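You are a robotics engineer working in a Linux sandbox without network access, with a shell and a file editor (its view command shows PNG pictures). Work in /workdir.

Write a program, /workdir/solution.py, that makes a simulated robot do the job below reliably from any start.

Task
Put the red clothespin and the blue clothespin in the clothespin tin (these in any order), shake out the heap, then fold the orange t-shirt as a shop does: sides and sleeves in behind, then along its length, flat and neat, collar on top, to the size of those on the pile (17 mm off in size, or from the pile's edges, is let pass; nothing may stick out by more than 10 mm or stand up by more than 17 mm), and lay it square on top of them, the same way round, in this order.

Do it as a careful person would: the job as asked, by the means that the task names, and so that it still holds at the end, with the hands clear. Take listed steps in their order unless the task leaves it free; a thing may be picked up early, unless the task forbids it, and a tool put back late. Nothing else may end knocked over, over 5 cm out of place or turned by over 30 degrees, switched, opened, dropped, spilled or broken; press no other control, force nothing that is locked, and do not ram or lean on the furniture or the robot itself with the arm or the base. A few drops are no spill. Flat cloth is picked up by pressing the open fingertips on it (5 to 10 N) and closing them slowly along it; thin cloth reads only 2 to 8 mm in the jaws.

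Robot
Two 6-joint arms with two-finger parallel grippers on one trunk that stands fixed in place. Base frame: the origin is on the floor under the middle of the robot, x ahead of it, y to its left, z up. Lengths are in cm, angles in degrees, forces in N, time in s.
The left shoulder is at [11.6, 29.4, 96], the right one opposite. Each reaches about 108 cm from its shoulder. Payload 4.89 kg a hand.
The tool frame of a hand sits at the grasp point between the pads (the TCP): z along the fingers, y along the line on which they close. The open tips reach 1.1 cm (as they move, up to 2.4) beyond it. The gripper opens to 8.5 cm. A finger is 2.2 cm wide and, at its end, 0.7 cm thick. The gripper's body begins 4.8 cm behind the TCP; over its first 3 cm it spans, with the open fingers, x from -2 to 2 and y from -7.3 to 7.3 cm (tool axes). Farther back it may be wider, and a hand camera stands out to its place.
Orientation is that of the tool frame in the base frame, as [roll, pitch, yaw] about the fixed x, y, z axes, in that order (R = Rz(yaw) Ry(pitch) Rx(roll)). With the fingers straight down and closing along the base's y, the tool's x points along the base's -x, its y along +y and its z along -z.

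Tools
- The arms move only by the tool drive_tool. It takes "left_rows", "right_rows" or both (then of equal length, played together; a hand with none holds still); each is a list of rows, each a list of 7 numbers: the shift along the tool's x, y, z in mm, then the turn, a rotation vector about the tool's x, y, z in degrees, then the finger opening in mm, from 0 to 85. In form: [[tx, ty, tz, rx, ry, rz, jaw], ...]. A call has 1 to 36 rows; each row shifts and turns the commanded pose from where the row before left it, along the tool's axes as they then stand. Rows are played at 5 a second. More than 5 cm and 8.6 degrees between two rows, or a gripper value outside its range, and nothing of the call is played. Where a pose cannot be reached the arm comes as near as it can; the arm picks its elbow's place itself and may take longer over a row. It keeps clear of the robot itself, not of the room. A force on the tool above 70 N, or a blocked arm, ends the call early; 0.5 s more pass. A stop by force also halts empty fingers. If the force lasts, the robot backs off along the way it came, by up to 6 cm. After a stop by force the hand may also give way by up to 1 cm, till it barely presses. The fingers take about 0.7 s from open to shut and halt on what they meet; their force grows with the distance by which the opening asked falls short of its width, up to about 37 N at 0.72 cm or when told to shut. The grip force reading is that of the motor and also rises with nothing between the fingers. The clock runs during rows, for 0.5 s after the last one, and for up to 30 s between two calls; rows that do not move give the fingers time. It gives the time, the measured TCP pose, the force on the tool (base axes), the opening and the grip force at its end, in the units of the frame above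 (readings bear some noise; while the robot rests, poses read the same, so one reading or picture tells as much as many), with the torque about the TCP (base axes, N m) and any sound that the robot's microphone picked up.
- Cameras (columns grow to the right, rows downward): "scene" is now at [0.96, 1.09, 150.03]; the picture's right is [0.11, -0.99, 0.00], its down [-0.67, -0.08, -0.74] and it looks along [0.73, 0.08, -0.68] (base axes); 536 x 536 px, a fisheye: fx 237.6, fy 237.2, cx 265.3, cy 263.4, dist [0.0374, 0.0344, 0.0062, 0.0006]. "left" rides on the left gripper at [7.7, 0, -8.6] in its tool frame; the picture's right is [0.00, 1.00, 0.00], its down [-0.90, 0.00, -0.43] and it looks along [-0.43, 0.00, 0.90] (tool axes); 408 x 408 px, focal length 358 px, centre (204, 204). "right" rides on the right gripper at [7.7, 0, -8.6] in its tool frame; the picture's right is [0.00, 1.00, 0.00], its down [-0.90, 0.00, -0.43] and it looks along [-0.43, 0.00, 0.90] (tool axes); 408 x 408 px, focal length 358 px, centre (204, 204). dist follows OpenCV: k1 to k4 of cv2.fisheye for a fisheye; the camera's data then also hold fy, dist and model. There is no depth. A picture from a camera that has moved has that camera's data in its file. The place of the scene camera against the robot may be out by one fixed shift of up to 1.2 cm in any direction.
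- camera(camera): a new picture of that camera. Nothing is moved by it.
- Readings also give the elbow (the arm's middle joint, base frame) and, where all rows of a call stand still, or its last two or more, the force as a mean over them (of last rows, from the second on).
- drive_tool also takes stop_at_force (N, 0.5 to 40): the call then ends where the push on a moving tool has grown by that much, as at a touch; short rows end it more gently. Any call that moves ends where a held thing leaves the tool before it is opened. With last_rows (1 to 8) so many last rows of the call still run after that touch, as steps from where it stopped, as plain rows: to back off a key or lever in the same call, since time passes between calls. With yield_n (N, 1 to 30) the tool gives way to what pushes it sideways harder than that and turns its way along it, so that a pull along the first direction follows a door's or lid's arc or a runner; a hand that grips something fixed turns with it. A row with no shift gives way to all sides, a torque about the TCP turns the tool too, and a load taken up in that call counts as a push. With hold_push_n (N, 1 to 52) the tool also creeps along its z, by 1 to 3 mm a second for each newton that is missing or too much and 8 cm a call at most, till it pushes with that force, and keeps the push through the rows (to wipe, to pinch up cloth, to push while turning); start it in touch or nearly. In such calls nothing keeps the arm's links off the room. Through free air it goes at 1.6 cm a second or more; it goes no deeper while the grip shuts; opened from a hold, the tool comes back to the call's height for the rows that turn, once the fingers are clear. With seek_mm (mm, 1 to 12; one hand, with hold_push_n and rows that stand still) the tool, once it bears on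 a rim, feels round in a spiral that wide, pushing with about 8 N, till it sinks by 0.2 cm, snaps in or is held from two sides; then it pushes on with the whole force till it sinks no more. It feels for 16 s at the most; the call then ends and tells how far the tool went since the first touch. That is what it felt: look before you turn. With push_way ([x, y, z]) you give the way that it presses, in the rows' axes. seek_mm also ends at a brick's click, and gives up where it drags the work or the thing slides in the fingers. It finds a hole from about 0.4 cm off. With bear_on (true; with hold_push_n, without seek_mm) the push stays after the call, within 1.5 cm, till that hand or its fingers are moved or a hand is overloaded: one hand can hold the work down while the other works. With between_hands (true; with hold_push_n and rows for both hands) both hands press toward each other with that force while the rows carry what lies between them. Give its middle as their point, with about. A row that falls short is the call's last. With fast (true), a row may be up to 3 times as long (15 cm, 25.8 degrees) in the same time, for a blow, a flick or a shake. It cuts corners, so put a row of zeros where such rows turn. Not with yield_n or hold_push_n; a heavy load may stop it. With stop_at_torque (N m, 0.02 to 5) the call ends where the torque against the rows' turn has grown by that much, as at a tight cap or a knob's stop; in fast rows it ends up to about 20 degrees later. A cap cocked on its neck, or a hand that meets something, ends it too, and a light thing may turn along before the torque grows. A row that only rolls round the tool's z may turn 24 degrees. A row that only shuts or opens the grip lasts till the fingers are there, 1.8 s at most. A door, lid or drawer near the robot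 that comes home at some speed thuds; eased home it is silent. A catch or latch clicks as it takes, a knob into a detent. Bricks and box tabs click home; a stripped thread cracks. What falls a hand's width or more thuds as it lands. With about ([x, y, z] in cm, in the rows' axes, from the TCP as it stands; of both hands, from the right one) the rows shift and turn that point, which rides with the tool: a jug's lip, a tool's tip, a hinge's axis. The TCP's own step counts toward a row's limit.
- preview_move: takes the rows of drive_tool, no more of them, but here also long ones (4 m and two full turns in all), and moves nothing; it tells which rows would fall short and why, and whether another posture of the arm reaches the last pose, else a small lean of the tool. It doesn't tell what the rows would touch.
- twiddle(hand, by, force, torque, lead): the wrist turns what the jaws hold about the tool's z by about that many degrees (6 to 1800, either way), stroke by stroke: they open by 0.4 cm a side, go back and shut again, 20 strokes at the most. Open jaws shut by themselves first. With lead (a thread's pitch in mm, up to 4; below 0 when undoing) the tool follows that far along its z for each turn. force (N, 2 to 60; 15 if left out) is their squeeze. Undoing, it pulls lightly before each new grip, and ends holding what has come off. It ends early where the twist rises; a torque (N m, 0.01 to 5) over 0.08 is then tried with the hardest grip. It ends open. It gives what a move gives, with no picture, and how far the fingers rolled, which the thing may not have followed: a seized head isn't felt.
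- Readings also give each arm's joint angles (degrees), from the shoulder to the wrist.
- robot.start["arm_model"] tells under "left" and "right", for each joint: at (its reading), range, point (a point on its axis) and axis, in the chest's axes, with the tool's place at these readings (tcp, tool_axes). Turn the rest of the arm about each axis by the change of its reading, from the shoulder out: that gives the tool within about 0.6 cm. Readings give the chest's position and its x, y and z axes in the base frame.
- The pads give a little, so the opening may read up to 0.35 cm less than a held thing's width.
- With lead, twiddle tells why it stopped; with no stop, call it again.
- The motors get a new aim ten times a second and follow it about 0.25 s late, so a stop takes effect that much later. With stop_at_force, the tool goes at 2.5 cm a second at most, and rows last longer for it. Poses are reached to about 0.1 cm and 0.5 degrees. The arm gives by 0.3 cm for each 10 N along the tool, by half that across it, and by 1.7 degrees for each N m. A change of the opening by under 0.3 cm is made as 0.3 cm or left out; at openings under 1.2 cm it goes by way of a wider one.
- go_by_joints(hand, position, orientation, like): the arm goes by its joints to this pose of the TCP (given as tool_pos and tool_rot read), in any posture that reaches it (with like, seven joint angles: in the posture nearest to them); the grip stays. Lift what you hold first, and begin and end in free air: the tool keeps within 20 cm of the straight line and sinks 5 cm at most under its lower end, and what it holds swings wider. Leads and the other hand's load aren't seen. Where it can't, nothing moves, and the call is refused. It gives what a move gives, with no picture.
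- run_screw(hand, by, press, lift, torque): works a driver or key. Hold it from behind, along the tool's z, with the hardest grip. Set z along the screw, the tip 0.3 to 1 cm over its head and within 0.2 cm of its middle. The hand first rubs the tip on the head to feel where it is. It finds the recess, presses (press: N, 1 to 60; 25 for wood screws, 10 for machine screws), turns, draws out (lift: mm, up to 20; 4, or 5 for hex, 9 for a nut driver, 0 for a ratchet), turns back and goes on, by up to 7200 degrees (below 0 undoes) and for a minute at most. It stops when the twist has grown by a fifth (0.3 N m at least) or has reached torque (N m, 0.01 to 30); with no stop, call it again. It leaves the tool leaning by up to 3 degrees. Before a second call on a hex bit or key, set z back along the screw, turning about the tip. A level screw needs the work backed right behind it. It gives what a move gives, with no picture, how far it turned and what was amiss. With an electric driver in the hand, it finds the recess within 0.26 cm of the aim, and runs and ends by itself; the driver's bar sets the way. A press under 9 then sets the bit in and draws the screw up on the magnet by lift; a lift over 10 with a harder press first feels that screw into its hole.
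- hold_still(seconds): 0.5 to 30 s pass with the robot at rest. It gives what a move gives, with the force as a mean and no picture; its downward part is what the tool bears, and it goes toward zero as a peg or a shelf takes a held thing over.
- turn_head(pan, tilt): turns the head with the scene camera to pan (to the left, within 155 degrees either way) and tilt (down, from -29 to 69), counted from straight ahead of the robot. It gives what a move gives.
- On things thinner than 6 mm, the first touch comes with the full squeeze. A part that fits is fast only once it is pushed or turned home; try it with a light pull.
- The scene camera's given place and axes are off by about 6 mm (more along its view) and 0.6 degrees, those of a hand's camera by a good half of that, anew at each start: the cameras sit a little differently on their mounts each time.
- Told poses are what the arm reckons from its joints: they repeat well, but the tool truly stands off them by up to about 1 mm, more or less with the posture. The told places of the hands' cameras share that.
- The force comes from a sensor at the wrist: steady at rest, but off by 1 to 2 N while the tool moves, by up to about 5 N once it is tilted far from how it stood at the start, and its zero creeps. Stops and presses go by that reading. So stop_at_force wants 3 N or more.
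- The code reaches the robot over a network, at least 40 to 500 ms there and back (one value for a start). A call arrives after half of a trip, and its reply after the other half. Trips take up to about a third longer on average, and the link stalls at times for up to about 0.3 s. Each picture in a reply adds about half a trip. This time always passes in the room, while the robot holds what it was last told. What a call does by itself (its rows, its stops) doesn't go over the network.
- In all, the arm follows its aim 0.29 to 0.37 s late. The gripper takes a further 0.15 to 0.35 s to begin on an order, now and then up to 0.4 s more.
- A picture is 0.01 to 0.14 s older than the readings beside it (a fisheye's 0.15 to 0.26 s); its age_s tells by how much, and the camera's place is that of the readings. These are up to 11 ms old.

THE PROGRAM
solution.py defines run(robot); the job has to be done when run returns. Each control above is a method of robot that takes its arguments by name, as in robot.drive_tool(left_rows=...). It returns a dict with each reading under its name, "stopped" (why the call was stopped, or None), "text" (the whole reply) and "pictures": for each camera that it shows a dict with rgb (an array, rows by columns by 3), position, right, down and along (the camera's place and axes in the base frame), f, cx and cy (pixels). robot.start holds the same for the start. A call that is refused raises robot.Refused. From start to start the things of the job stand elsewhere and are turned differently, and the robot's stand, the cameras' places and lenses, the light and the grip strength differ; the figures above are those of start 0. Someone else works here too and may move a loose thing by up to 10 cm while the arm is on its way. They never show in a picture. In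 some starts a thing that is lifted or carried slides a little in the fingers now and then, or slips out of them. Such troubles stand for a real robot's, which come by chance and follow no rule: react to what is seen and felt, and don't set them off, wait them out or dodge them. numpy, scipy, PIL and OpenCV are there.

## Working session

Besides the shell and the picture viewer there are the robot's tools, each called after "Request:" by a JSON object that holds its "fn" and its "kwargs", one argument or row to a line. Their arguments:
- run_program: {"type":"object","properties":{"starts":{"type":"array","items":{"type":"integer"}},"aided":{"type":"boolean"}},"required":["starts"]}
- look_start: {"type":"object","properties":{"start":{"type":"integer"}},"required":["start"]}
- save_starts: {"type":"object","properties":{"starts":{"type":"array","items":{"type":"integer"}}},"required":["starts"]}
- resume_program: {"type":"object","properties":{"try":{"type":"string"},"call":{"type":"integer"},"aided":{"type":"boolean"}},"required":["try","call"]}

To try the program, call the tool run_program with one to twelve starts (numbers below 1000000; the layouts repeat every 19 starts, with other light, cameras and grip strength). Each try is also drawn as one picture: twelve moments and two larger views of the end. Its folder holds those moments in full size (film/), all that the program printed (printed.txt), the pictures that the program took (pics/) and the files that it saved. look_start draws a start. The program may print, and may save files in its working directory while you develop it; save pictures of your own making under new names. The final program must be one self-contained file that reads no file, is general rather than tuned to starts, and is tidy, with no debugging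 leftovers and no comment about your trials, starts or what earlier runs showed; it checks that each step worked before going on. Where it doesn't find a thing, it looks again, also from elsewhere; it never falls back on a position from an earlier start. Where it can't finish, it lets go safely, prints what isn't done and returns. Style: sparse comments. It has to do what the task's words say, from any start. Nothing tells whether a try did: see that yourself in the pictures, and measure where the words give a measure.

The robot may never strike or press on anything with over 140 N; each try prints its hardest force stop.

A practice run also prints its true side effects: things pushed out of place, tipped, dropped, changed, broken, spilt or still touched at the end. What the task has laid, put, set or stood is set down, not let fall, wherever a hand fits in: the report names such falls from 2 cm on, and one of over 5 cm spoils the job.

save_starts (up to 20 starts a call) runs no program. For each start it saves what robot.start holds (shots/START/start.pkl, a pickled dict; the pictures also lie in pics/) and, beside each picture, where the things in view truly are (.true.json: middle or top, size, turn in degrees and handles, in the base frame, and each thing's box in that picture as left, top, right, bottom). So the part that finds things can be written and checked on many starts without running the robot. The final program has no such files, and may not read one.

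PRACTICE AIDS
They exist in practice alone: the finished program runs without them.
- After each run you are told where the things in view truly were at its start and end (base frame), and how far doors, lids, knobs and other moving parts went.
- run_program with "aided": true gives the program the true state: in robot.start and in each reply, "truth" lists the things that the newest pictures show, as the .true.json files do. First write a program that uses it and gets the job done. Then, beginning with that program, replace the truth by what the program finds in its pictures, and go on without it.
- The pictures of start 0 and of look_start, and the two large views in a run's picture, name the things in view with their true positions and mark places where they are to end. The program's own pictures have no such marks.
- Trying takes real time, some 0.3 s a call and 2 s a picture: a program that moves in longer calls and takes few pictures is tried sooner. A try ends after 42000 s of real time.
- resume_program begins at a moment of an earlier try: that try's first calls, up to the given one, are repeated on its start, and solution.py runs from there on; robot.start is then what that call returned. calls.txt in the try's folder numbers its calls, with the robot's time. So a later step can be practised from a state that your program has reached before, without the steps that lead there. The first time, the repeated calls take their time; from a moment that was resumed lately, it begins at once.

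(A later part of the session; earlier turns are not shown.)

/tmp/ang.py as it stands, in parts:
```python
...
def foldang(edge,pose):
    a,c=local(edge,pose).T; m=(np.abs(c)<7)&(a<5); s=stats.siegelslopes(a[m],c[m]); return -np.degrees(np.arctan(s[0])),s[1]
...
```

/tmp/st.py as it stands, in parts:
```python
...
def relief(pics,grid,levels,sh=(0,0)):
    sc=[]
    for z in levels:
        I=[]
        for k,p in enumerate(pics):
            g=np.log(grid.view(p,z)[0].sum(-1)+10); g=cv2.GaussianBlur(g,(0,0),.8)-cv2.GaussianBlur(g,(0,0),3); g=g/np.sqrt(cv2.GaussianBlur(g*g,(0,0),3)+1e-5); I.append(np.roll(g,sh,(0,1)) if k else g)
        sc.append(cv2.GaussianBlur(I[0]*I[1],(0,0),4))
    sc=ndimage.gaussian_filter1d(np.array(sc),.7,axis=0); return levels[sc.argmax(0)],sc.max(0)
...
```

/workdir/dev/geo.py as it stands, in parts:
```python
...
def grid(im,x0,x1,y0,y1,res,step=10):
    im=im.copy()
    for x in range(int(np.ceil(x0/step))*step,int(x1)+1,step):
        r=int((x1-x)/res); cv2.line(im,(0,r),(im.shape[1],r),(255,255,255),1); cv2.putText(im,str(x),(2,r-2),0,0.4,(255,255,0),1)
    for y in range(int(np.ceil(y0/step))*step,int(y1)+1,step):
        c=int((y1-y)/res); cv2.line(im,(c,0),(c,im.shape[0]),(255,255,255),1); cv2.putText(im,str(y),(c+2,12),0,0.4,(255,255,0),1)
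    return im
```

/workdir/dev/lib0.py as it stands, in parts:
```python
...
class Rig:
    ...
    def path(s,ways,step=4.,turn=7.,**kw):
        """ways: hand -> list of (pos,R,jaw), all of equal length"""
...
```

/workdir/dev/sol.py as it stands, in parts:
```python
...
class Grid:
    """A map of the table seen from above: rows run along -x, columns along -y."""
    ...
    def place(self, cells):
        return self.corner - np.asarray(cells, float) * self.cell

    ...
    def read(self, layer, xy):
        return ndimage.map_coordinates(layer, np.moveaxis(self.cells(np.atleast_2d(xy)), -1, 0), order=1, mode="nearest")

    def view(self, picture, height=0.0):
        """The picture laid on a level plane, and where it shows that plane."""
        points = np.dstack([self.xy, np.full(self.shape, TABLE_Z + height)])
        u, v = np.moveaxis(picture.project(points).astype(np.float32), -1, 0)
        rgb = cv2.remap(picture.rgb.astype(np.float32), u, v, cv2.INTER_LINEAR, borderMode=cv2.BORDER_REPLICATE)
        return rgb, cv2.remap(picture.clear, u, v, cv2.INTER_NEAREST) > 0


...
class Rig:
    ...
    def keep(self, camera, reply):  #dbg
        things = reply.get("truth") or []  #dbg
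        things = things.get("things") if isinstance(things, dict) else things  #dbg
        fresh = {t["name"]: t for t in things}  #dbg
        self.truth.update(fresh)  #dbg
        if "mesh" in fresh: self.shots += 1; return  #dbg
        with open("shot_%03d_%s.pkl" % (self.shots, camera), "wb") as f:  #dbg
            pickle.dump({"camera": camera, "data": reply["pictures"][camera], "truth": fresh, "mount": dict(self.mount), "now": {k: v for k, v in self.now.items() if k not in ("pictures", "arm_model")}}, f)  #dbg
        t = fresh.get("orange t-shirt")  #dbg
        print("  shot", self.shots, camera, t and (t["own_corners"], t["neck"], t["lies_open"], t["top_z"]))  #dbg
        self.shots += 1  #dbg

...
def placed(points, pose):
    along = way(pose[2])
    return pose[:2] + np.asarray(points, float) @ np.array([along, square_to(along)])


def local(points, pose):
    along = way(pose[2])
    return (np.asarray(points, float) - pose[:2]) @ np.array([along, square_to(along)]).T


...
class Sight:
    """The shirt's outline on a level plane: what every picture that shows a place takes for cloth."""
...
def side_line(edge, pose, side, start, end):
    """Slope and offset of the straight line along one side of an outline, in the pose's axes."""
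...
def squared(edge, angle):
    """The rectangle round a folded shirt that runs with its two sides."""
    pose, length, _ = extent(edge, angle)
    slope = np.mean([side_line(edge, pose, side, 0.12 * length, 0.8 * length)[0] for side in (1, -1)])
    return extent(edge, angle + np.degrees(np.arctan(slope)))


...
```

View /tmp/o.png

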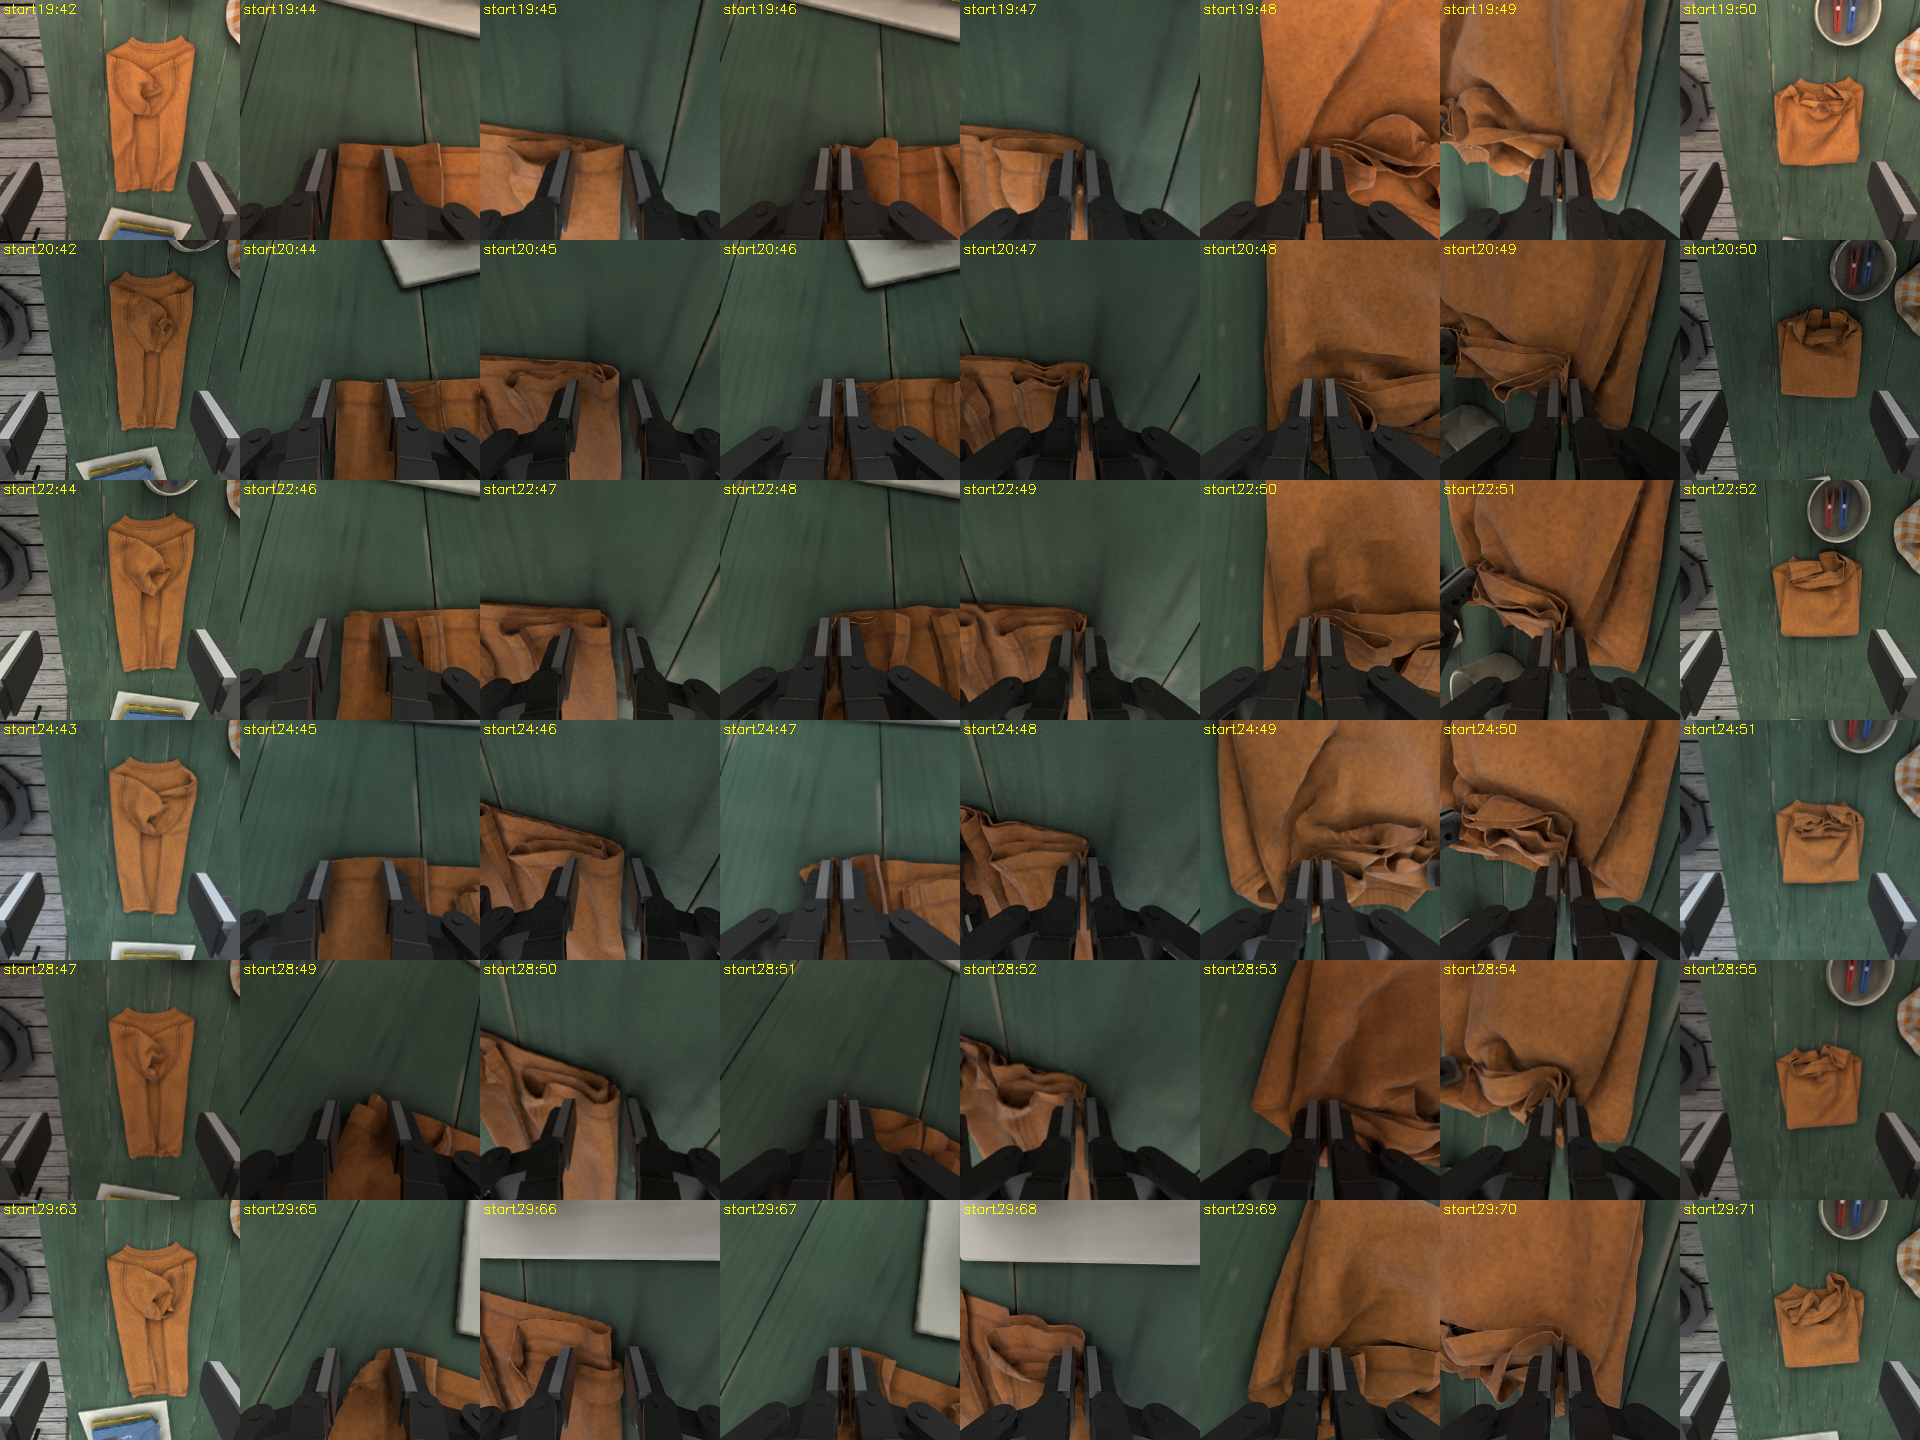

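```bash
cd /workdir/runs; cat /tmp/st2.py; for k in 19 20 21 22 24 25 26 28 29 30; do echo "$k $(grep "^SIGHT.*stack" 010_start$k/log.txt | cut -d' ' -f2 | tr '\n' ' ')"; done; for k in {19..30}; do awk -v k=$k '/^  shot/{s=$0} /^SIGHT.*(fold -1|fold 1|length|packet)/{print k, $5,$6, s}' 010_start$k/log.txt | cut -c1-190; done
```

```text
exec(open('/tmp/st.py').read().split('out=[]')[0])
def load(d,n):
    s=pickle.load(open(glob.glob('%s/shot_%03d_*'%(d,n))[0],'rb')); p=Picture(s['data']); return remounted(p,s['mount'][s['camera']]) if s['camera']!='scene' else p,s
out=[]
for a in sys.argv[1:]:
    d,n,base=a.split(':'); n=int(n); base=float(base)
    d='/workdir/runs/'+d; (a,s),(b,_)=load(d,n),load(d,n+1); c=Sight([a,b],base+.5).middle; g=Grid((c[0]-16,c[0]+16,c[1]-24,c[1]+24),.13)
    lv=np.arange(-.6,7,.15)+base; m=orange(g.view(a,base+1)[0])
    z,q=relief([a,b],g,lv); z=z-base
    print(n,q[m].mean(),np.percentile(z[m&(q>.45)],[5,25,50,75,95,99]).round(1),'table',np.median(z[~m&(q>.5)]))
    col=cv2.applyColorMap(np.clip(z/5*255,0,255).astype(np.uint8),cv2.COLORMAP_TURBO); col[q<.4]=0
    out.append(np.vstack([g.view(a,base+1)[0][...,::-1].astype(np.uint8)[:240,:360],col[:240,:360]]))
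cv2.imwrite('/tmp/o.png',np.hstack(out))
19 66 68 70 
20 66 68 70 
21 85 87 89 
22 68 70 72 
24 67 69 71 
25 74 76 78 
26 83 85 87 
28 71 73 75 
29 87 89 91 
30 71 73 75 
19 fold -1   shot 35 right ([[89.2, -11.1, 74.6], [59.0, -10.1, 74.2], [56.4, 23.2, 67.6], [100.1, 20.4, 75.2]], [76.1, 31.0, 74.2], 0.94, 76.2)
19 fold 1   shot 39 right ([[85.6, -10.8, 74.7], [68.9, -11.2, 74.2], [59.8, 21.8, 74.9], [79.5, 20.5, 76.4]], [84.3, 30.7, 74.2], 0.73, 76.6)
19 length    shot 43 right ([[85.7, -10.8, 74.7], [79.1, -9.9, 76.2], [84.2, 20.6, 76.3], [80.3, 20.4, 75.8]], [83.8, 30.6, 74.2], 0.52, 77.8)
19 packet 20.6   shot 51 right ([[84.1, 30.7, 76.3], [77.8, 30.3, 74.9], [83.9, 21.5, 76.1], [80.2, 20.7, 75.7]], [83.8, 30.7, 74.2], 0.27, 78.4)
20 fold -1   shot 35 right ([[89.9, -11.3, 75.0], [58.3, -9.7, 74.7], [56.8, 22.6, 67.3], [99.6, 21.5, 75.1]], [75.4, 31.6, 74.2], 0.95, 76.2)
20 fold 1   shot 39 right ([[85.5, -10.5, 75.4], [68.7, -11.5, 74.6], [59.1, 20.8, 74.7], [78.8, 22.6, 75.7]], [83.0, 30.9, 74.2], 0.75, 76.2)
20 length    shot 43 right ([[85.8, -10.7, 75.9], [82.2, -10.5, 75.8], [86.8, 21.8, 75.9], [80.4, 22.5, 75.8]], [82.5, 30.8, 74.2], 0.51, 77.4)
20 packet 21.9   shot 51 right ([[84.8, 33.0, 74.4], [82.4, 33.5, 74.2], [86.6, 22.6, 75.8], [80.1, 23.1, 75.6]], [82.6, 31.2, 74.2], 0.26, 78.5)
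21 fold -1   shot 54 right ([[87.0, -8.6, 75.2], [57.9, -11.7, 74.1], [56.5, 19.1, 62.8], [95.1, 22.9, 75.5]], [70.5, 30.4, 74.2], 0.9, 76.3)
21 fold 1   shot 58 right ([[87.5, -9.2, 75.5], [68.7, -10.5, 74.2], [59.0, 21.1, 74.6], [81.5, 20.8, 75.9]], [83.8, 30.3, 74.2], 0.76, 77.0)
21 length    shot 62 right ([[87.5, -9.3, 75.4], [82.7, -8.7, 75.8], [86.7, 22.8, 76.2], [82.0, 20.5, 75.8]], [83.6, 30.3, 74.2], 0.53, 76.9)
21 packet 21.2   shot 70 right ([[85.9, 28.1, 74.6], [80.3, 31.4, 74.4], [86.9, 24.1, 75.5], [81.7, 21.3, 75.7]], [83.8, 30.9, 74.2], 0.26, 80.2)
22 fold -1   shot 37 right ([[90.2, -11.5, 75.3], [59.6, -10.7, 74.2], [56.4, 23.0, 67.2], [99.8, 20.2, 75.5]], [76.4, 30.8, 74.2], 0.95, 75.9)
22 fold 1   shot 41 right ([[86.8, -10.8, 75.6], [69.3, -12.4, 74.2], [58.0, 20.6, 74.7], [80.0, 20.8, 76.0]], [82.9, 30.3, 74.2], 0.76, 76.9)
22 length    shot 45 right ([[86.7, -11.0, 75.6], [82.3, -11.3, 75.8], [86.2, 20.0, 77.2], [80.3, 20.6, 75.8]], [82.5, 30.2, 74.2], 0.5, 78.5)
22 packet 21.3   shot 53 right ([[82.8, 32.0, 74.7], [82.3, 28.9, 77.5], [86.2, 22.5, 76.3], [80.0, 21.0, 75.5]], [82.2, 30.3, 74.2], 0.25, 78.6)
23 fold -1   shot 39 right ([[86.4, -7.8, 74.2], [57.3, -10.0, 73.2], [55.7, 23.2, 66.6], [99.0, 19.3, 75.3]], [75.5, 30.6, 74.2], 0.93, 76.3)
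23 fold 1   shot 43 right ([[87.8, -9.3, 78.4], [69.4, -12.0, 74.2], [58.8, 20.7, 74.7], [78.7, 21.2, 76.1]], [83.3, 30.4, 74.2], 0.72, 78.8)
23 length    shot 47 right ([[87.9, -9.4, 78.4], [79.8, -11.2, 75.6], [84.3, 20.1, 76.7], [79.7, 21.3, 75.9]], [83.1, 30.3, 74.2], 0.53, 78.8)
23 packet 22.4   shot 55 right ([[86.2, 29.7, 77.1], [78.7, 34.2, 74.2], [84.5, 20.7, 76.2], [79.5, 21.6, 75.7]], [83.2, 30.4, 74.2], 0.27, 79.4)
24 fold -1   shot 36 right ([[91.0, -12.2, 74.6], [59.3, -14.6, 74.2], [56.7, 17.8, 63.0], [94.7, 20.8, 74.2]], [70.2, 29.4, 74.2], 0.91, 75.2)
24 fold 1   shot 40 right ([[86.5, -12.0, 75.7], [69.1, -12.3, 74.2], [58.6, 20.5, 74.9], [80.6, 20.9, 75.0]], [83.1, 30.0, 74.2], 0.76, 76.8)
24 length    shot 44 right ([[86.2, -12.4, 75.7], [84.3, -10.4, 76.2], [85.8, 20.5, 76.8], [80.9, 20.9, 74.8]], [83.1, 29.9, 74.2], 0.51, 78.4)
24 packet 19.2   shot 52 right ([[83.9, 31.0, 77.8], [83.0, 28.4, 77.4], [86.0, 22.0, 76.4], [80.8, 21.0, 74.7]], [82.9, 30.1, 74.2], 0.25, 79.2)
25 fold -1   shot 43 right ([[90.1, -11.5, 75.3], [58.7, -9.5, 74.3], [56.6, 23.9, 68.4], [100.1, 19.8, 74.8]], [77.0, 31.3, 74.2], 0.96, 76.1)
25 fold 1   shot 47 right ([[86.7, -10.2, 75.5], [68.6, -11.4, 75.0], [58.8, 21.5, 75.0], [80.5, 21.2, 75.4]], [83.0, 30.9, 74.2], 0.76, 77.5)
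25 length    shot 51 right ([[86.9, -10.8, 75.6], [85.3, -9.1, 76.4], [86.6, 23.4, 76.9], [81.1, 21.0, 74.7]], [82.6, 30.9, 74.2], 0.5, 78.7)
25 packet 23.0   shot 59 right ([[83.9, 34.9, 74.3], [82.4, 33.6, 74.2], [86.8, 24.7, 75.8], [80.8, 21.1, 74.7]], [82.5, 30.9, 74.2], 0.26, 79.1)
26 fold -1   shot 48 right ([[87.6, -11.3, 74.2], [58.6, -9.2, 74.5], [56.4, 23.3, 66.4], [98.9, 20.5, 75.3]], [75.2, 31.4, 74.2], 0.93, 75.8)
26 fold 1   shot 52 right ([[87.7, -10.3, 76.5], [70.4, -12.3, 74.9], [58.1, 19.5, 75.0], [78.4, 21.3, 75.9]], [82.3, 29.9, 74.2], 0.74, 76.8)
26 length    shot 56 right ([[88.2, -10.4, 76.5], [83.5, -11.0, 75.6], [85.1, 18.5, 76.8], [79.0, 21.1, 75.7]], [82.0, 29.9, 74.2], 0.5, 77.9)
26 packet 20.9   shot 68 right ([[84.6, 24.9, 77.9], [81.7, 32.3, 75.4], [85.0, 19.7, 76.2], [79.0, 21.9, 75.2]], [82.1, 30.5, 74.2], 0.25, 79.4)
27 fold -1   shot 46 right ([[88.6, -11.5, 74.2], [57.9, -11.9, 74.3], [56.5, 19.4, 63.6], [95.8, 23.4, 75.5]], [71.1, 30.2, 74.3], 0.91, 75.7)
27 fold 1   shot 50 right ([[87.6, -11.6, 75.0], [68.8, -11.4, 74.7], [58.8, 20.3, 75.0], [79.0, 23.1, 75.6]], [83.1, 30.4, 74.3], 0.74, 76.3)
27 length    shot 54 right ([[87.1, -11.8, 75.0], [82.5, -10.3, 75.7], [88.5, 22.2, 76.2], [80.1, 22.9, 75.6]], [82.6, 30.3, 74.4], 0.51, 76.8)
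27 packet 22.3   shot 66 right ([[86.7, 34.4, 74.2], [79.1, 33.6, 74.2], [89.0, 22.5, 75.4], [80.0, 23.3, 75.4]], [83.0, 30.5, 74.3], 0.28, 77.8)
28 fold -1   shot 40 right ([[97.5, -12.7, 74.6], [66.7, -16.5, 74.2], [56.6, 16.2, 69.8], [97.5, 19.0, 77.0]], [77.3, 27.1, 74.2], 0.95, 77.0)
28 fold 1   shot 44 right ([[86.8, -12.8, 75.7], [70.3, -14.4, 74.2], [58.2, 18.2, 74.2], [79.5, 19.5, 75.7]], [82.7, 28.0, 74.2], 0.75, 77.6)
28 length    shot 48 right ([[87.7, -13.5, 75.9], [83.8, -12.1, 76.1], [84.9, 18.6, 77.6], [80.3, 19.3, 76.0]], [82.2, 27.8, 74.2], 0.5, 79.0)
28 packet 20.7   shot 56 right ([[83.1, 30.8, 77.0], [79.9, 27.5, 74.4], [84.3, 20.8, 76.9], [80.2, 20.1, 75.5]], [82.1, 27.9, 74.2], 0.25, 79.6)
29 fold -1   shot 56 right ([[91.7, -10.3, 74.4], [62.1, -11.7, 74.2], [56.3, 15.2, 63.6], [94.5, 22.3, 74.4]], [69.7, 29.3, 74.2], 0.9, 76.0)
29 fold 1   shot 60 right ([[91.0, -12.7, 75.1], [70.1, -10.5, 74.2], [58.6, 18.7, 75.1], [83.7, 18.4, 75.8]], [83.0, 29.0, 74.2], 0.77, 77.7)
29 length    shot 64 right ([[91.2, -12.7, 75.2], [84.9, -9.0, 76.3], [86.4, 20.7, 76.9], [83.8, 18.0, 74.9]], [82.4, 28.9, 74.2], 0.51, 78.5)
29 packet 22.8   shot 72 right ([[84.8, 33.6, 74.4], [80.2, 28.9, 74.4], [86.0, 23.1, 76.5], [83.6, 18.8, 74.7]], [82.5, 29.6, 74.2], 0.26, 79.6)
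30 fold -1   shot 38 right ([[90.7, -11.5, 74.2], [58.2, -9.4, 74.6], [57.1, 24.8, 67.4], [99.9, 20.1, 75.0]], [76.7, 31.6, 74.2], 0.96, 76.5)
30 fold 1   shot 42 right ([[85.7, -11.1, 76.1], [68.7, -11.7, 74.6], [58.6, 21.7, 74.1], [77.5, 21.1, 76.3]], [83.3, 31.0, 74.2], 0.75, 76.3)
30 length    shot 46 right ([[85.6, -11.0, 76.2], [82.5, -9.7, 76.2], [83.8, 22.4, 76.6], [79.3, 21.4, 76.0]], [82.7, 31.0, 74.2], 0.5, 77.9)
30 packet 22.8   shot 56 right ([[82.0, 35.3, 74.2], [78.7, 33.9, 74.2], [83.2, 23.3, 75.9], [79.1, 21.8, 75.7]], [82.7, 31.2, 74.1], 0.26, 78.1)
```

```bash
cd /workdir/runs; sed -n 1,40p /tmp/st.py; cat > /tmp/st3.py <<'E'
# relief of stacks in the pile's frame: st3.py which dirs...
exec(open('/tmp/st.py').read().split('out=[]')[0])
sys.path.insert(0,'/tmp'); from ang import pic; import re
out=[]
for d in sys.argv[2:]:
  log=open(f'/workdir/runs/{d}/log.txt').read(); ms=re.findall(r'SIGHT (\d+) \d+ \w+ stack',log); col=[]
  if not ms: continue
  for w in map(int,sys.argv[1].split(',')):
    n=int(ms[min(w,len(ms)-1)]); a,b=pic(d,n-2),pic(d,n-1); base=5.0
    S=Sight([a,b],base+.5); c=S.middle; g=Grid((c[0]-14.5,c[0]+14.5,c[1]-13.5,c[1]+13.5),.1401)
    lv=np.arange(-.6,5,.1)+base; m=S.grid.read(S.depth,g.xy)>1.0
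    z,q=relief([a,b],g,lv); z=z-base; T=b.truth.get('orange t-shirt')
    print(d,n,'q%.2f'%q[m].mean(),np.percentile(z[m&(q>.45)],[5,25,50,75,95,99]).round(1),T and round(T['top_z']-79,1))
    im=cv2.applyColorMap(np.clip(z/4.5*255,0,255).astype(np.uint8),cv2.COLORMAP_TURBO); im[(q<.4)|~m]=0
    if not col: col.append(g.view(a,base+2)[0][...,::-1].astype(np.uint8)[:205,:190].copy()); cv2.putText(col[0],d[-7:],(3,13),0,.45,(0,255,255),1)
    col.append(im[:205,:190])
  out.append(np.vstack(col))
cv2.imwrite('/tmp/o.png',np.hstack(out))
E
python3 /tmp/st3.py 0,1 010_start{19..30}
```

```text
import sys,pickle,glob; sys.path.insert(0,'/workdir/dev')
from sol import *
def load(d,n):
    s=pickle.load(open(glob.glob('%s/shot_%03d_*'%(d,n))[0],'rb')); return Picture(s['data']),s
def relief(pics,grid,levels,sh=(0,0)):
    sc=[]
    for z in levels:
        I=[]
        for k,p in enumerate(pics):
            g=np.log(grid.view(p,z)[0].sum(-1)+10); g=cv2.GaussianBlur(g,(0,0),.8)-cv2.GaussianBlur(g,(0,0),3); g=g/np.sqrt(cv2.GaussianBlur(g*g,(0,0),3)+1e-5); I.append(np.roll(g,sh,(0,1)) if k else g)
        sc.append(cv2.GaussianBlur(I[0]*I[1],(0,0),4))
    sc=ndimage.gaussian_filter1d(np.array(sc),.7,axis=0); return levels[sc.argmax(0)],sc.max(0)
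out=[]
for d,n,base in (('1',17,0),('1',23,0),('5',23,0),('1',27,0),('1',41,4.45),('5',41,4.45)):
    d='/workdir/runs/008_start'+d; (a,s),(b,_)=load(d,n if n!=17 else 19),load(d,n+1 if n!=17 else 20); c=Sight([a,b],base+.5).middle; g=Grid((c[0]-16,c[0]+16,c[1]-24,c[1]+24),.13)
    lv=np.arange(-.6,7,.15)+base; m=orange(g.view(a,base+1)[0])
    best=max(range(-6,7),key=lambda k:relief([a,b],g,lv[::2],(k,0))[1][m].mean()); z,q=relief([a,b],g,lv,(best,0)); z=z-base
    print(n,best,q[m].mean(),np.percentile(z[m&(q>.45)],[5,25,50,75,95]).round(1),'table',np.median(z[~m&(q>.5)]))
    col=cv2.applyColorMap(np.clip(z/5*255,0,255).astype(np.uint8),cv2.COLORMAP_TURBO); col[q<.4]=0
    out.append(np.vstack([g.view(a,base+1)[0][...,::-1].astype(np.uint8)[:240,:360],col[:240,:360]]))
cv2.imwrite('/tmp/o.png',np.vstack([np.hstack(out[:3]),np.hstack(out[3:])]))
010_start19 66 q0.62 [2.  2.5 3.  3.6 4.4 4.9] 4.2
010_start19 68 q0.63 [1.8 2.3 2.6 3.  3.5 4.7] 3.5
010_start20 66 q0.68 [1.7 2.1 2.4 2.8 3.2 3.3] 3.5
010_start20 68 q0.69 [1.7 2.  2.2 2.5 2.9 3. ] 3.6
010_start21 85 q0.65 [1.8 2.1 2.4 2.7 3.1 3.2] 3.3
010_start21 87 q0.64 [1.8 2.2 2.4 2.7 3.  3.1] 3.3
010_start22 68 q0.64 [1.9 2.3 2.6 3.  3.4 4.9] 3.4
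010_start22 70 q0.67 [1.7 2.1 2.3 2.6 2.9 4.9] 2.8
010_start24 67 q0.60 [1.9 2.7 3.4 4.3 4.9 4.9] 5.0
010_start24 69 q0.65 [1.4 2.  2.4 3.1 3.8 4.9] 4.1
010_start25 74 q0.68 [1.6 2.  2.3 2.6 2.9 3.3] 3.4
010_start25 76 q0.65 [1.8 2.1 2.3 2.6 3.2 4.7] 3.3
010_start26 83 q0.67 [1.9 2.4 2.7 3.2 3.8 4. ] 4.0
010_start26 85 q0.69 [1.9 2.2 2.5 2.8 3.2 3.4] 3.3
010_start28 71 q0.62 [2.2 2.6 3.2 3.7 4.4 4.9] 4.3
010_start28 73 q0.62 [1.8 2.2 2.7 3.2 3.9 4.8] 3.8
010_start29 87 q0.69 [1.7 2.2 2.5 2.8 3.1 4.9] 3.5
010_start29 89 q0.69 [1.7 2.1 2.4 2.7 3.1 4.9] 3.5
010_start30 71 q0.68 [2.  2.5 2.7 2.9 3.3 4.9] 3.4
010_start30 73 q0.64 [2.  2.3 2.5 2.7 3.1 4.9] 3.1
```

View /tmp/o.png

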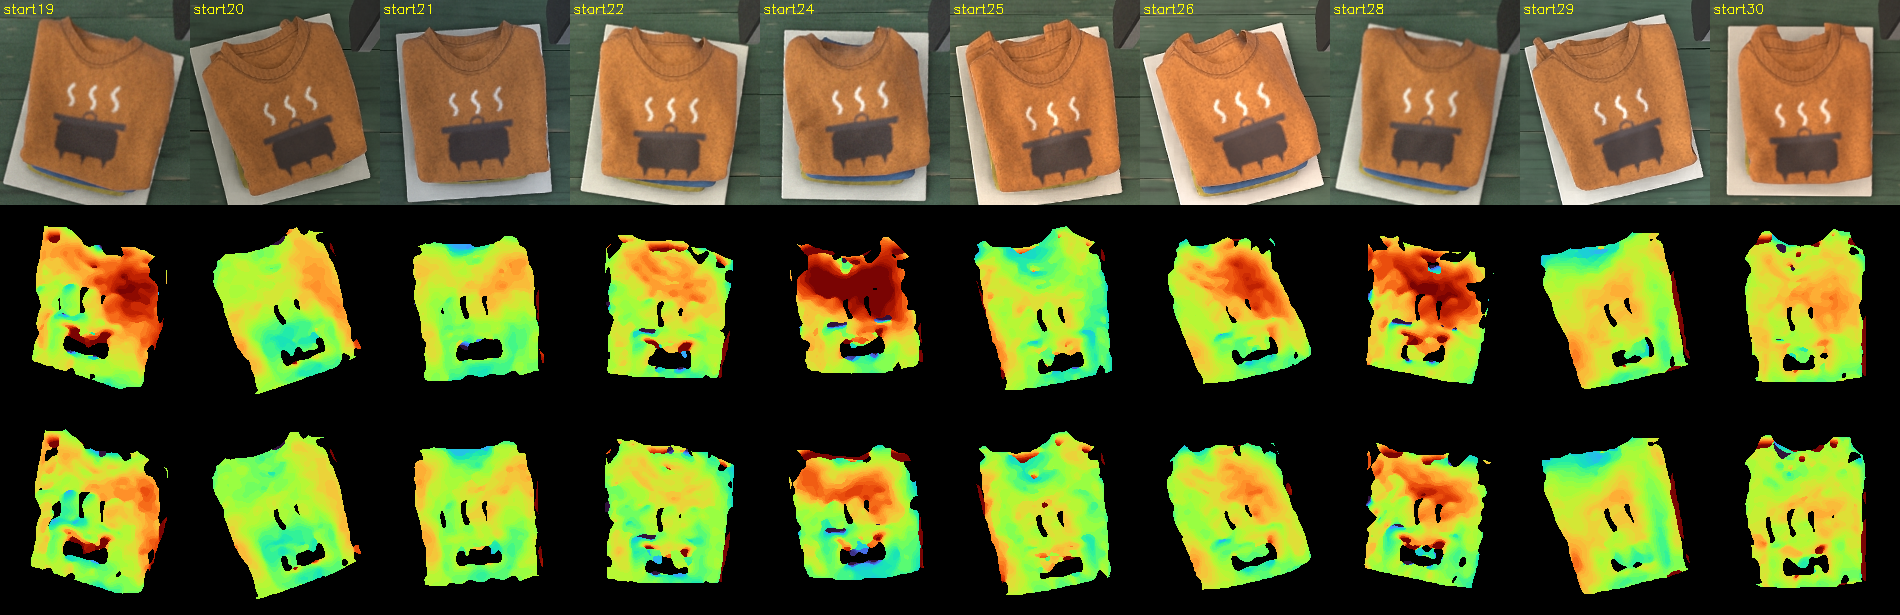

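```bash
cd /workdir/runs; cat > /tmp/fl.py <<'E'
import sys; sys.path.insert(0,'/tmp'); from ang import *
for d in sys.argv[1:]:
  log=open(f'/workdir/runs/{d}/log.txt').read(); ms=re.findall(r'SIGHT (\d+) \d+ \w+ stack',log)
  if not ms: continue
  n=int(ms[min(1,len(ms)-1)]); a,b=pic(d,n-2),pic(d,n-1); pl=re.findall(r'PILE \[(.*?)\] (\S+)',log[:log.index('LAY {')])[-1]; pile=np.r_[[float(x) for x in pl[0].split()],float(pl[1])]
  S=Sight([a,b],6.3); q,l,w=squared(S.edge,pile[2]); T=b.truth['orange t-shirt']; fa,fo=foldang(S.edge,q); e=local(S.edge,q)
  ink=local(S.ink,q); ink=ink[np.abs(ink[:,1])<8]; nk=local(T['neck'][:2],q)
  out=[(s*(e[:,1]-np.polyval(side_line(S.edge,q,s,.12*l,.8*l),e[:,0]))).max() for s in(1,-1)]
  print(d[-2:],'L %.1f W %.1f fold at %.1f (pile u %.1f) neck %s face %.1f'%(l,w,fo,local(placed((fo,0),q),pile)[0],nk.round(1),nk[0]+1.3),'hem',[round(local(c[:2],q)[0],1).item() for c in T['own_corners'][:2]],'ink',round(len(ink)*.04),np.median(ink,0).round(1),'neck-ink %.1f'%(nk[0]-np.median(ink[:,0])),'out',np.round(out,1),'cam',(b.place[2]-74).round(1))
E
python3 /tmp/fl.py 010_start{19..30}; cat /tmp/fr.py; cat /workdir/dev/e7.py
```

```text
19 L 22.6 W 20.7 fold at 0.5 (pile u -10.4) neck [21.5  1.3] face 22.8 hem [21.0, 18.3] ink 53 [6.9 0.9] neck-ink 14.5 out [0.2 0.4] cam 40.4
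20 L 22.2 W 19.7 fold at 0.1 (pile u -10.8) neck [20.5  0.3] face 21.8 hem [20.8, 22.5] ink 52 [ 5.3 -0.3] neck-ink 15.3 out [0.4 0.2] cam 43.2
21 L 22.0 W 19.4 fold at 0.2 (pile u -10.6) neck [21.2  0.2] face 22.5 hem [20.1, 20.7] ink 58 [5.9 0.3] neck-ink 15.3 out [0.1 0.1] cam 42.5
22 L 21.7 W 19.6 fold at 0.1 (pile u -10.4) neck [20.1 -0.7] face 21.4 hem [20.7, 21.4] ink 53 [ 4.6 -0.3] neck-ink 15.5 out [0.3 0.2] cam 41.4
24 L 21.2 W 19.5 fold at 0.4 (pile u -10.0) neck [20. -0.] face 21.3 hem [19.3, 16.9] ink 53 [5.7 0.2] neck-ink 14.2 out [0.2 0.2] cam 41.3
25 L 23.1 W 20.0 fold at 0.1 (pile u -11.2) neck [20.   0.1] face 21.3 hem [23.1, 22.9] ink 46 [ 4.6 -0.6] neck-ink 15.4 out [0.1 0.1] cam 41.6
26 L 23.3 W 18.8 fold at 0.5 (pile u -10.0) neck [20.5 -0.7] face 21.8 hem [23.7, 19.6] ink 50 [ 5.6 -0.2] neck-ink 14.9 out [0.1 0.1] cam 40.8
28 L 20.8 W 19.9 fold at 0.5 (pile u -9.9) neck [20.3 -0.5] face 21.6 hem [18.4, 18.1] ink 51 [5.7 0.2] neck-ink 14.5 out [0.4 0.1] cam 41.3
29 L 23.1 W 20.3 fold at 0.3 (pile u -11.0) neck [20.8 -0.1] face 22.1 hem [23.9, 20.2] ink 51 [ 5.4 -0.3] neck-ink 15.4 out [0.2 0.2] cam 42.1
30 L 23.1 W 18.9 fold at 0.2 (pile u -11.4) neck [20.2  1.3] face 21.5 hem [22.5, 22.4] ink 47 [4.6 0.6] neck-ink 15.5 out [0.2 0.2] cam 41.9
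# reach of the three folds over shirt poses
import sys,pickle,time; sys.path.insert(0,'/workdir/dev')
from sol import *
from multiprocessing import Pool
class R: start=pickle.load(open('/workdir/shots/0/start.pkl','rb'))
h=Hands(R)
def closed(p,still,op): return {k:(t+np.r_[still[k]*op/20,0],r) for k,(t,r) in p.items()}
def one(c):
    pose=np.array(c,float); out=[]; marks=np.array([0,40.]); widths=np.array([16,18.8]); t=time.time()
    angle = pose[2] + np.clip(91 - pose[2], -6, 6); chest = placed((30, 0), pose)
    goal = np.r_[(max(STRIP_X, chest[0] + 2), chest[1]) - 30 * way(angle), angle]
    for side in(-1,1):
        a,b=placed(np.c_[marks,side*widths/2],goal); inward=-side*square_to(unit(b-a))
        sp={k:on_side(p,side) for k,p in(('left',CUFF+(-.5,-1.9)),('right',HEM+(1.5,-1.2)))}
        grips={k:(placed(sp[k],pose),heading(inward),-90*SIDE[k]) for k in HANDS}; sh={k:placed(sp[k],goal)-placed(sp[k],pose) for k in HANDS}
        rf=lambda p:fold_route(h,p,sh,a,inward,1.9,.8,10,3.5)
        try: p=plan_fold(itertools.islice(h.pinch_plans(grips),0,90,6),rf); out.append([(round(yaw_of(r)),round(np.linalg.norm(lean_of(r)))) for _,r in p.values()]+['' if rf(closed(p,both(inward),23)) else 'LATE'])
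        except Trouble: out.append('FAIL')
        pose=goal
    return np.round(c,1).tolist(),goal.round(1).tolist(),out,round(time.time()-t)
def two(c):
    pose=np.array(c,float); t=time.time(); inward=way(pose[2]); spots={k:placed((1.8,-SIDE[k]*(c[3]/2-.8)),pose[:3]) for k in HANDS}
    rf=lambda p:fold_route(h,p,both(0),placed((21.2,0),pose[:3]),inward,3,1.6,15,1.5)
    try: p=plan_fold(itertools.islice(hem_poses(h,spots,pose[2]),0,60,3),rf); out=[(round(yaw_of(r)),lean_of(r).round().tolist()) for _,r in p.values()]+['' if rf(closed(p,{k:SIDE[k]*square_to(inward) for k in HANDS},30)) else 'LATE']
    except Trouble: out='FAIL'
    return c,out,round(time.time()-t)
if 'a' in sys.argv[1]:
  for r in Pool(2).map(one,[(x+20*np.sin(np.radians(a-90)),y,a) for x in(70,74,80) for y in(-14,-7) for a in(78,90,102)]): print(*r)
if 'b' in sys.argv[1]:
  for r in Pool(2).map(two,[(x,y,a,w) for x,a in((79,84),(84,90),(86,95),(89,97)) for y in(-14,-8) for w in(14,16.5)]): print(*r)
import os
exec(open('/workdir/dev/e6.py').read())
def experiment(robot, k):
    V.update(dict(limit=4.0, rounds=3, after=after, lack=0.3)); V.update(VARIANTS[k % 12]); V.update(eval(os.environ.get('VV','{}')))
    globals()['PATIENCE'] = 50
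    if k % 2: globals()['lies_flat'] = lambda *a: True
    else:
        def quick(h):
            s = h.survey(); return smooth_out(h, s, s.fits()[0][1])
        globals()['shake_out'] = quick
    whole_job(robot)
    return RESULT, robot.pile
```

```bash
cd /workdir/runs; for k in {19..30}; do echo "$k: $(grep "^SIGHT" 010_start$k/log.txt | awk 'NF>4{printf "%s ", $5}' | sed 's/stack //g') | $(grep -c MISSED 010_start$k/log.txt) $(grep "flat?" 010_start$k/log.txt | sed 's/.*neck/neck/' | tr '\n' ';')"; done; for k in {19..30}; do echo "$k $(awk '/^STRIP/{f=1} /^FOLD/{f=0} f&&(/drive[78] /||/MISSED/||/  hem/)' 010_start$k/log.txt | sed 's/.*drive[78] *\([a-z]*\).*F \(.*\)/\1 \2/' | tr '\n' ';')"; done
```

```text
19: line line spread side side fold fold length packet  | 1 neck 1.5 body 0.49 0.94 sleeve 4.5 1.0;
20: line line spread side side fold fold length packet  | 1 neck 1.0 body 0.25 0.71 sleeve 4.4 1.0;
21: line line spread spread spread line spread side side smooth smooth smooth side smooth fold fold length packet  | 1 neck 2.6 body 0.44 1.24 sleeve 3.0 1.0;neck 1.1 body 0.67 1.50 sleeve 4.1 1.25;
22: line line spread spread side side fold fold length packet  | 1 neck 1.2 body 0.32 0.71 sleeve 4.1 1.0;
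23: line line spread side smooth smooth side fold fold length packet  | 1 neck 0.9 body 4.14 8.34 sleeve 0.3 1.0;neck 1.6 body 0.47 2.44 sleeve 3.9 1.25;
24: line line spread side smooth smooth fold fold length packet  | 1 neck 1.2 body 0.44 1.11 sleeve 3.4 1.0;
25: line line spread spread side line spread side side fold fold length packet  | 0 neck 0.6 body 0.26 0.49 sleeve 4.6 1.0;
26: line line spread side smooth smooth side side side side fold fold length packet  | 3 neck 1.1 body 1.77 5.07 sleeve 4.9 1.0;neck 3.6 body 0.64 1.52 sleeve 1.1 1.25;neck 1.0 body 0.29 0.59 sleeve 4.2 1.5;
27: line line spread side smooth smooth smooth smooth side side fold fold length packet  | 2 neck 0.7 body 1.01 4.06 sleeve 0.5 1.0;neck 1.0 body 0.46 1.04 sleeve 4.4 1.25;
28: line line spread side smooth smooth fold fold length packet  | 0 neck 0.9 body 0.38 0.81 sleeve 1.9 1.0;
29: line line spread spread side side smooth smooth smooth side smooth smooth smooth fold fold length packet  | 2 neck 1.4 body 1.40 3.48 sleeve 4.0 1.0;neck 1.0 body 0.85 2.36 sleeve 2.9 1.25;
30: line line spread side side side fold fold length packet  | 1 neck 1.0 body 0.32 0.65 sleeve 4.3 1.25;
19    hem left 1.0 -7.1;   hem right 1.1 7.6;left [2.6, 2.0, 4.5] w 0.4 19.6;right [-4.1, -1.1, 8.2] w 0.35 3.1;
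20    hem left 0.3 -7.0;   hem right 0.2 6.9;left [1.7, -0.1, 5.8] w 0.53 9.8;right [-1.7, 0.5, 8.2] w 0.4 38.6;
21    hem left 0.4 -7.2;   hem right 0.9 7.0;left [2.4, 0.2, 7.5] w 0.47 4.9;right [-2.1, -0.4, 10.3] w 0.47 4.7;
22    hem left 0.5 -6.9;   hem right 0.1 7.0;left [2.4, 1.5, 6.8] w 0.36 22.6;right [-3.4, -0.3, 10.0] w 0.49 3.4;
23    hem left 0.7 -6.5;   hem right 0.7 7.2;left [1.5, 2.1, 3.3] w 0.44 9.7;right [-2.2, 0.5, 8.0] w 0.48 19.7;
24    hem left -0.3 -5.7;   hem right 0.6 6.6;left [2.3, 1.9, 6.9] w 0.44 3.7;right [-2.2, -0.5, 5.1] w 0.32 16.3;
25    hem left -0.4 -6.9;   hem right -0.2 6.7;left [3.3, 0.1, 5.2] w 0.44 4.9;right [-1.9, 1.4, 8.5] w 0.36 20.0;
26    hem left 0.7 -7.3;   hem right 0.4 7.3;left [-0.2, -0.7, 6.7] w 0.16 31.3;right [-3.0, 0.6, 9.8] w 0.45 5.8;MISSED ['left'];left [0.8, -0.6, 9.1] w 0.29 8.1;MISSED ['left'];left [0.7, -1.3, 9.3] w 0.35 30.8;
27    hem left 0.4 -8.1;   hem right 0.7 7.7;left [3.5, 1.7, 6.5] w 0.36 27.1;right [-1.9, 0.7, 7.8] w 0.24 26.6;MISSED ['right'];right [-2.3, 0.8, 9.5] w 0.29 6.5;MISSED ['right'];right [-1.9, -0.6, 9.5] w 0.43 4.3;
28    hem left -0.4 -6.5;   hem right 0.3 6.9;left [0.6, 2.6, 4.7] w 0.38 5.4;right [-3.5, 0.5, 8.0] w 0.49 7.9;
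29    hem left 0.1 -7.6;   hem right 1.4 7.3;left [2.1, 1.8, 4.4] w 0.43 6.8;right [-2.9, 0.0, 7.6] w 0.49 9.4;
30    hem left -0.5 -7.2;   hem right 0.2 7.3;left [3.0, 2.9, 6.2] w 0.36 7.9;right [-3.9, -0.2, 9.7] w 0.27 13.2;MISSED ['right'];right [-3.8, -0.6, 9.7] w 0.36 11.5;
```

```bash
cd /workdir/runs; python3 /tmp/seq.py STRIP 0,1,2,3,4,5,6,7 240 010_start{26,27,30}
```

```text
(no output)
```

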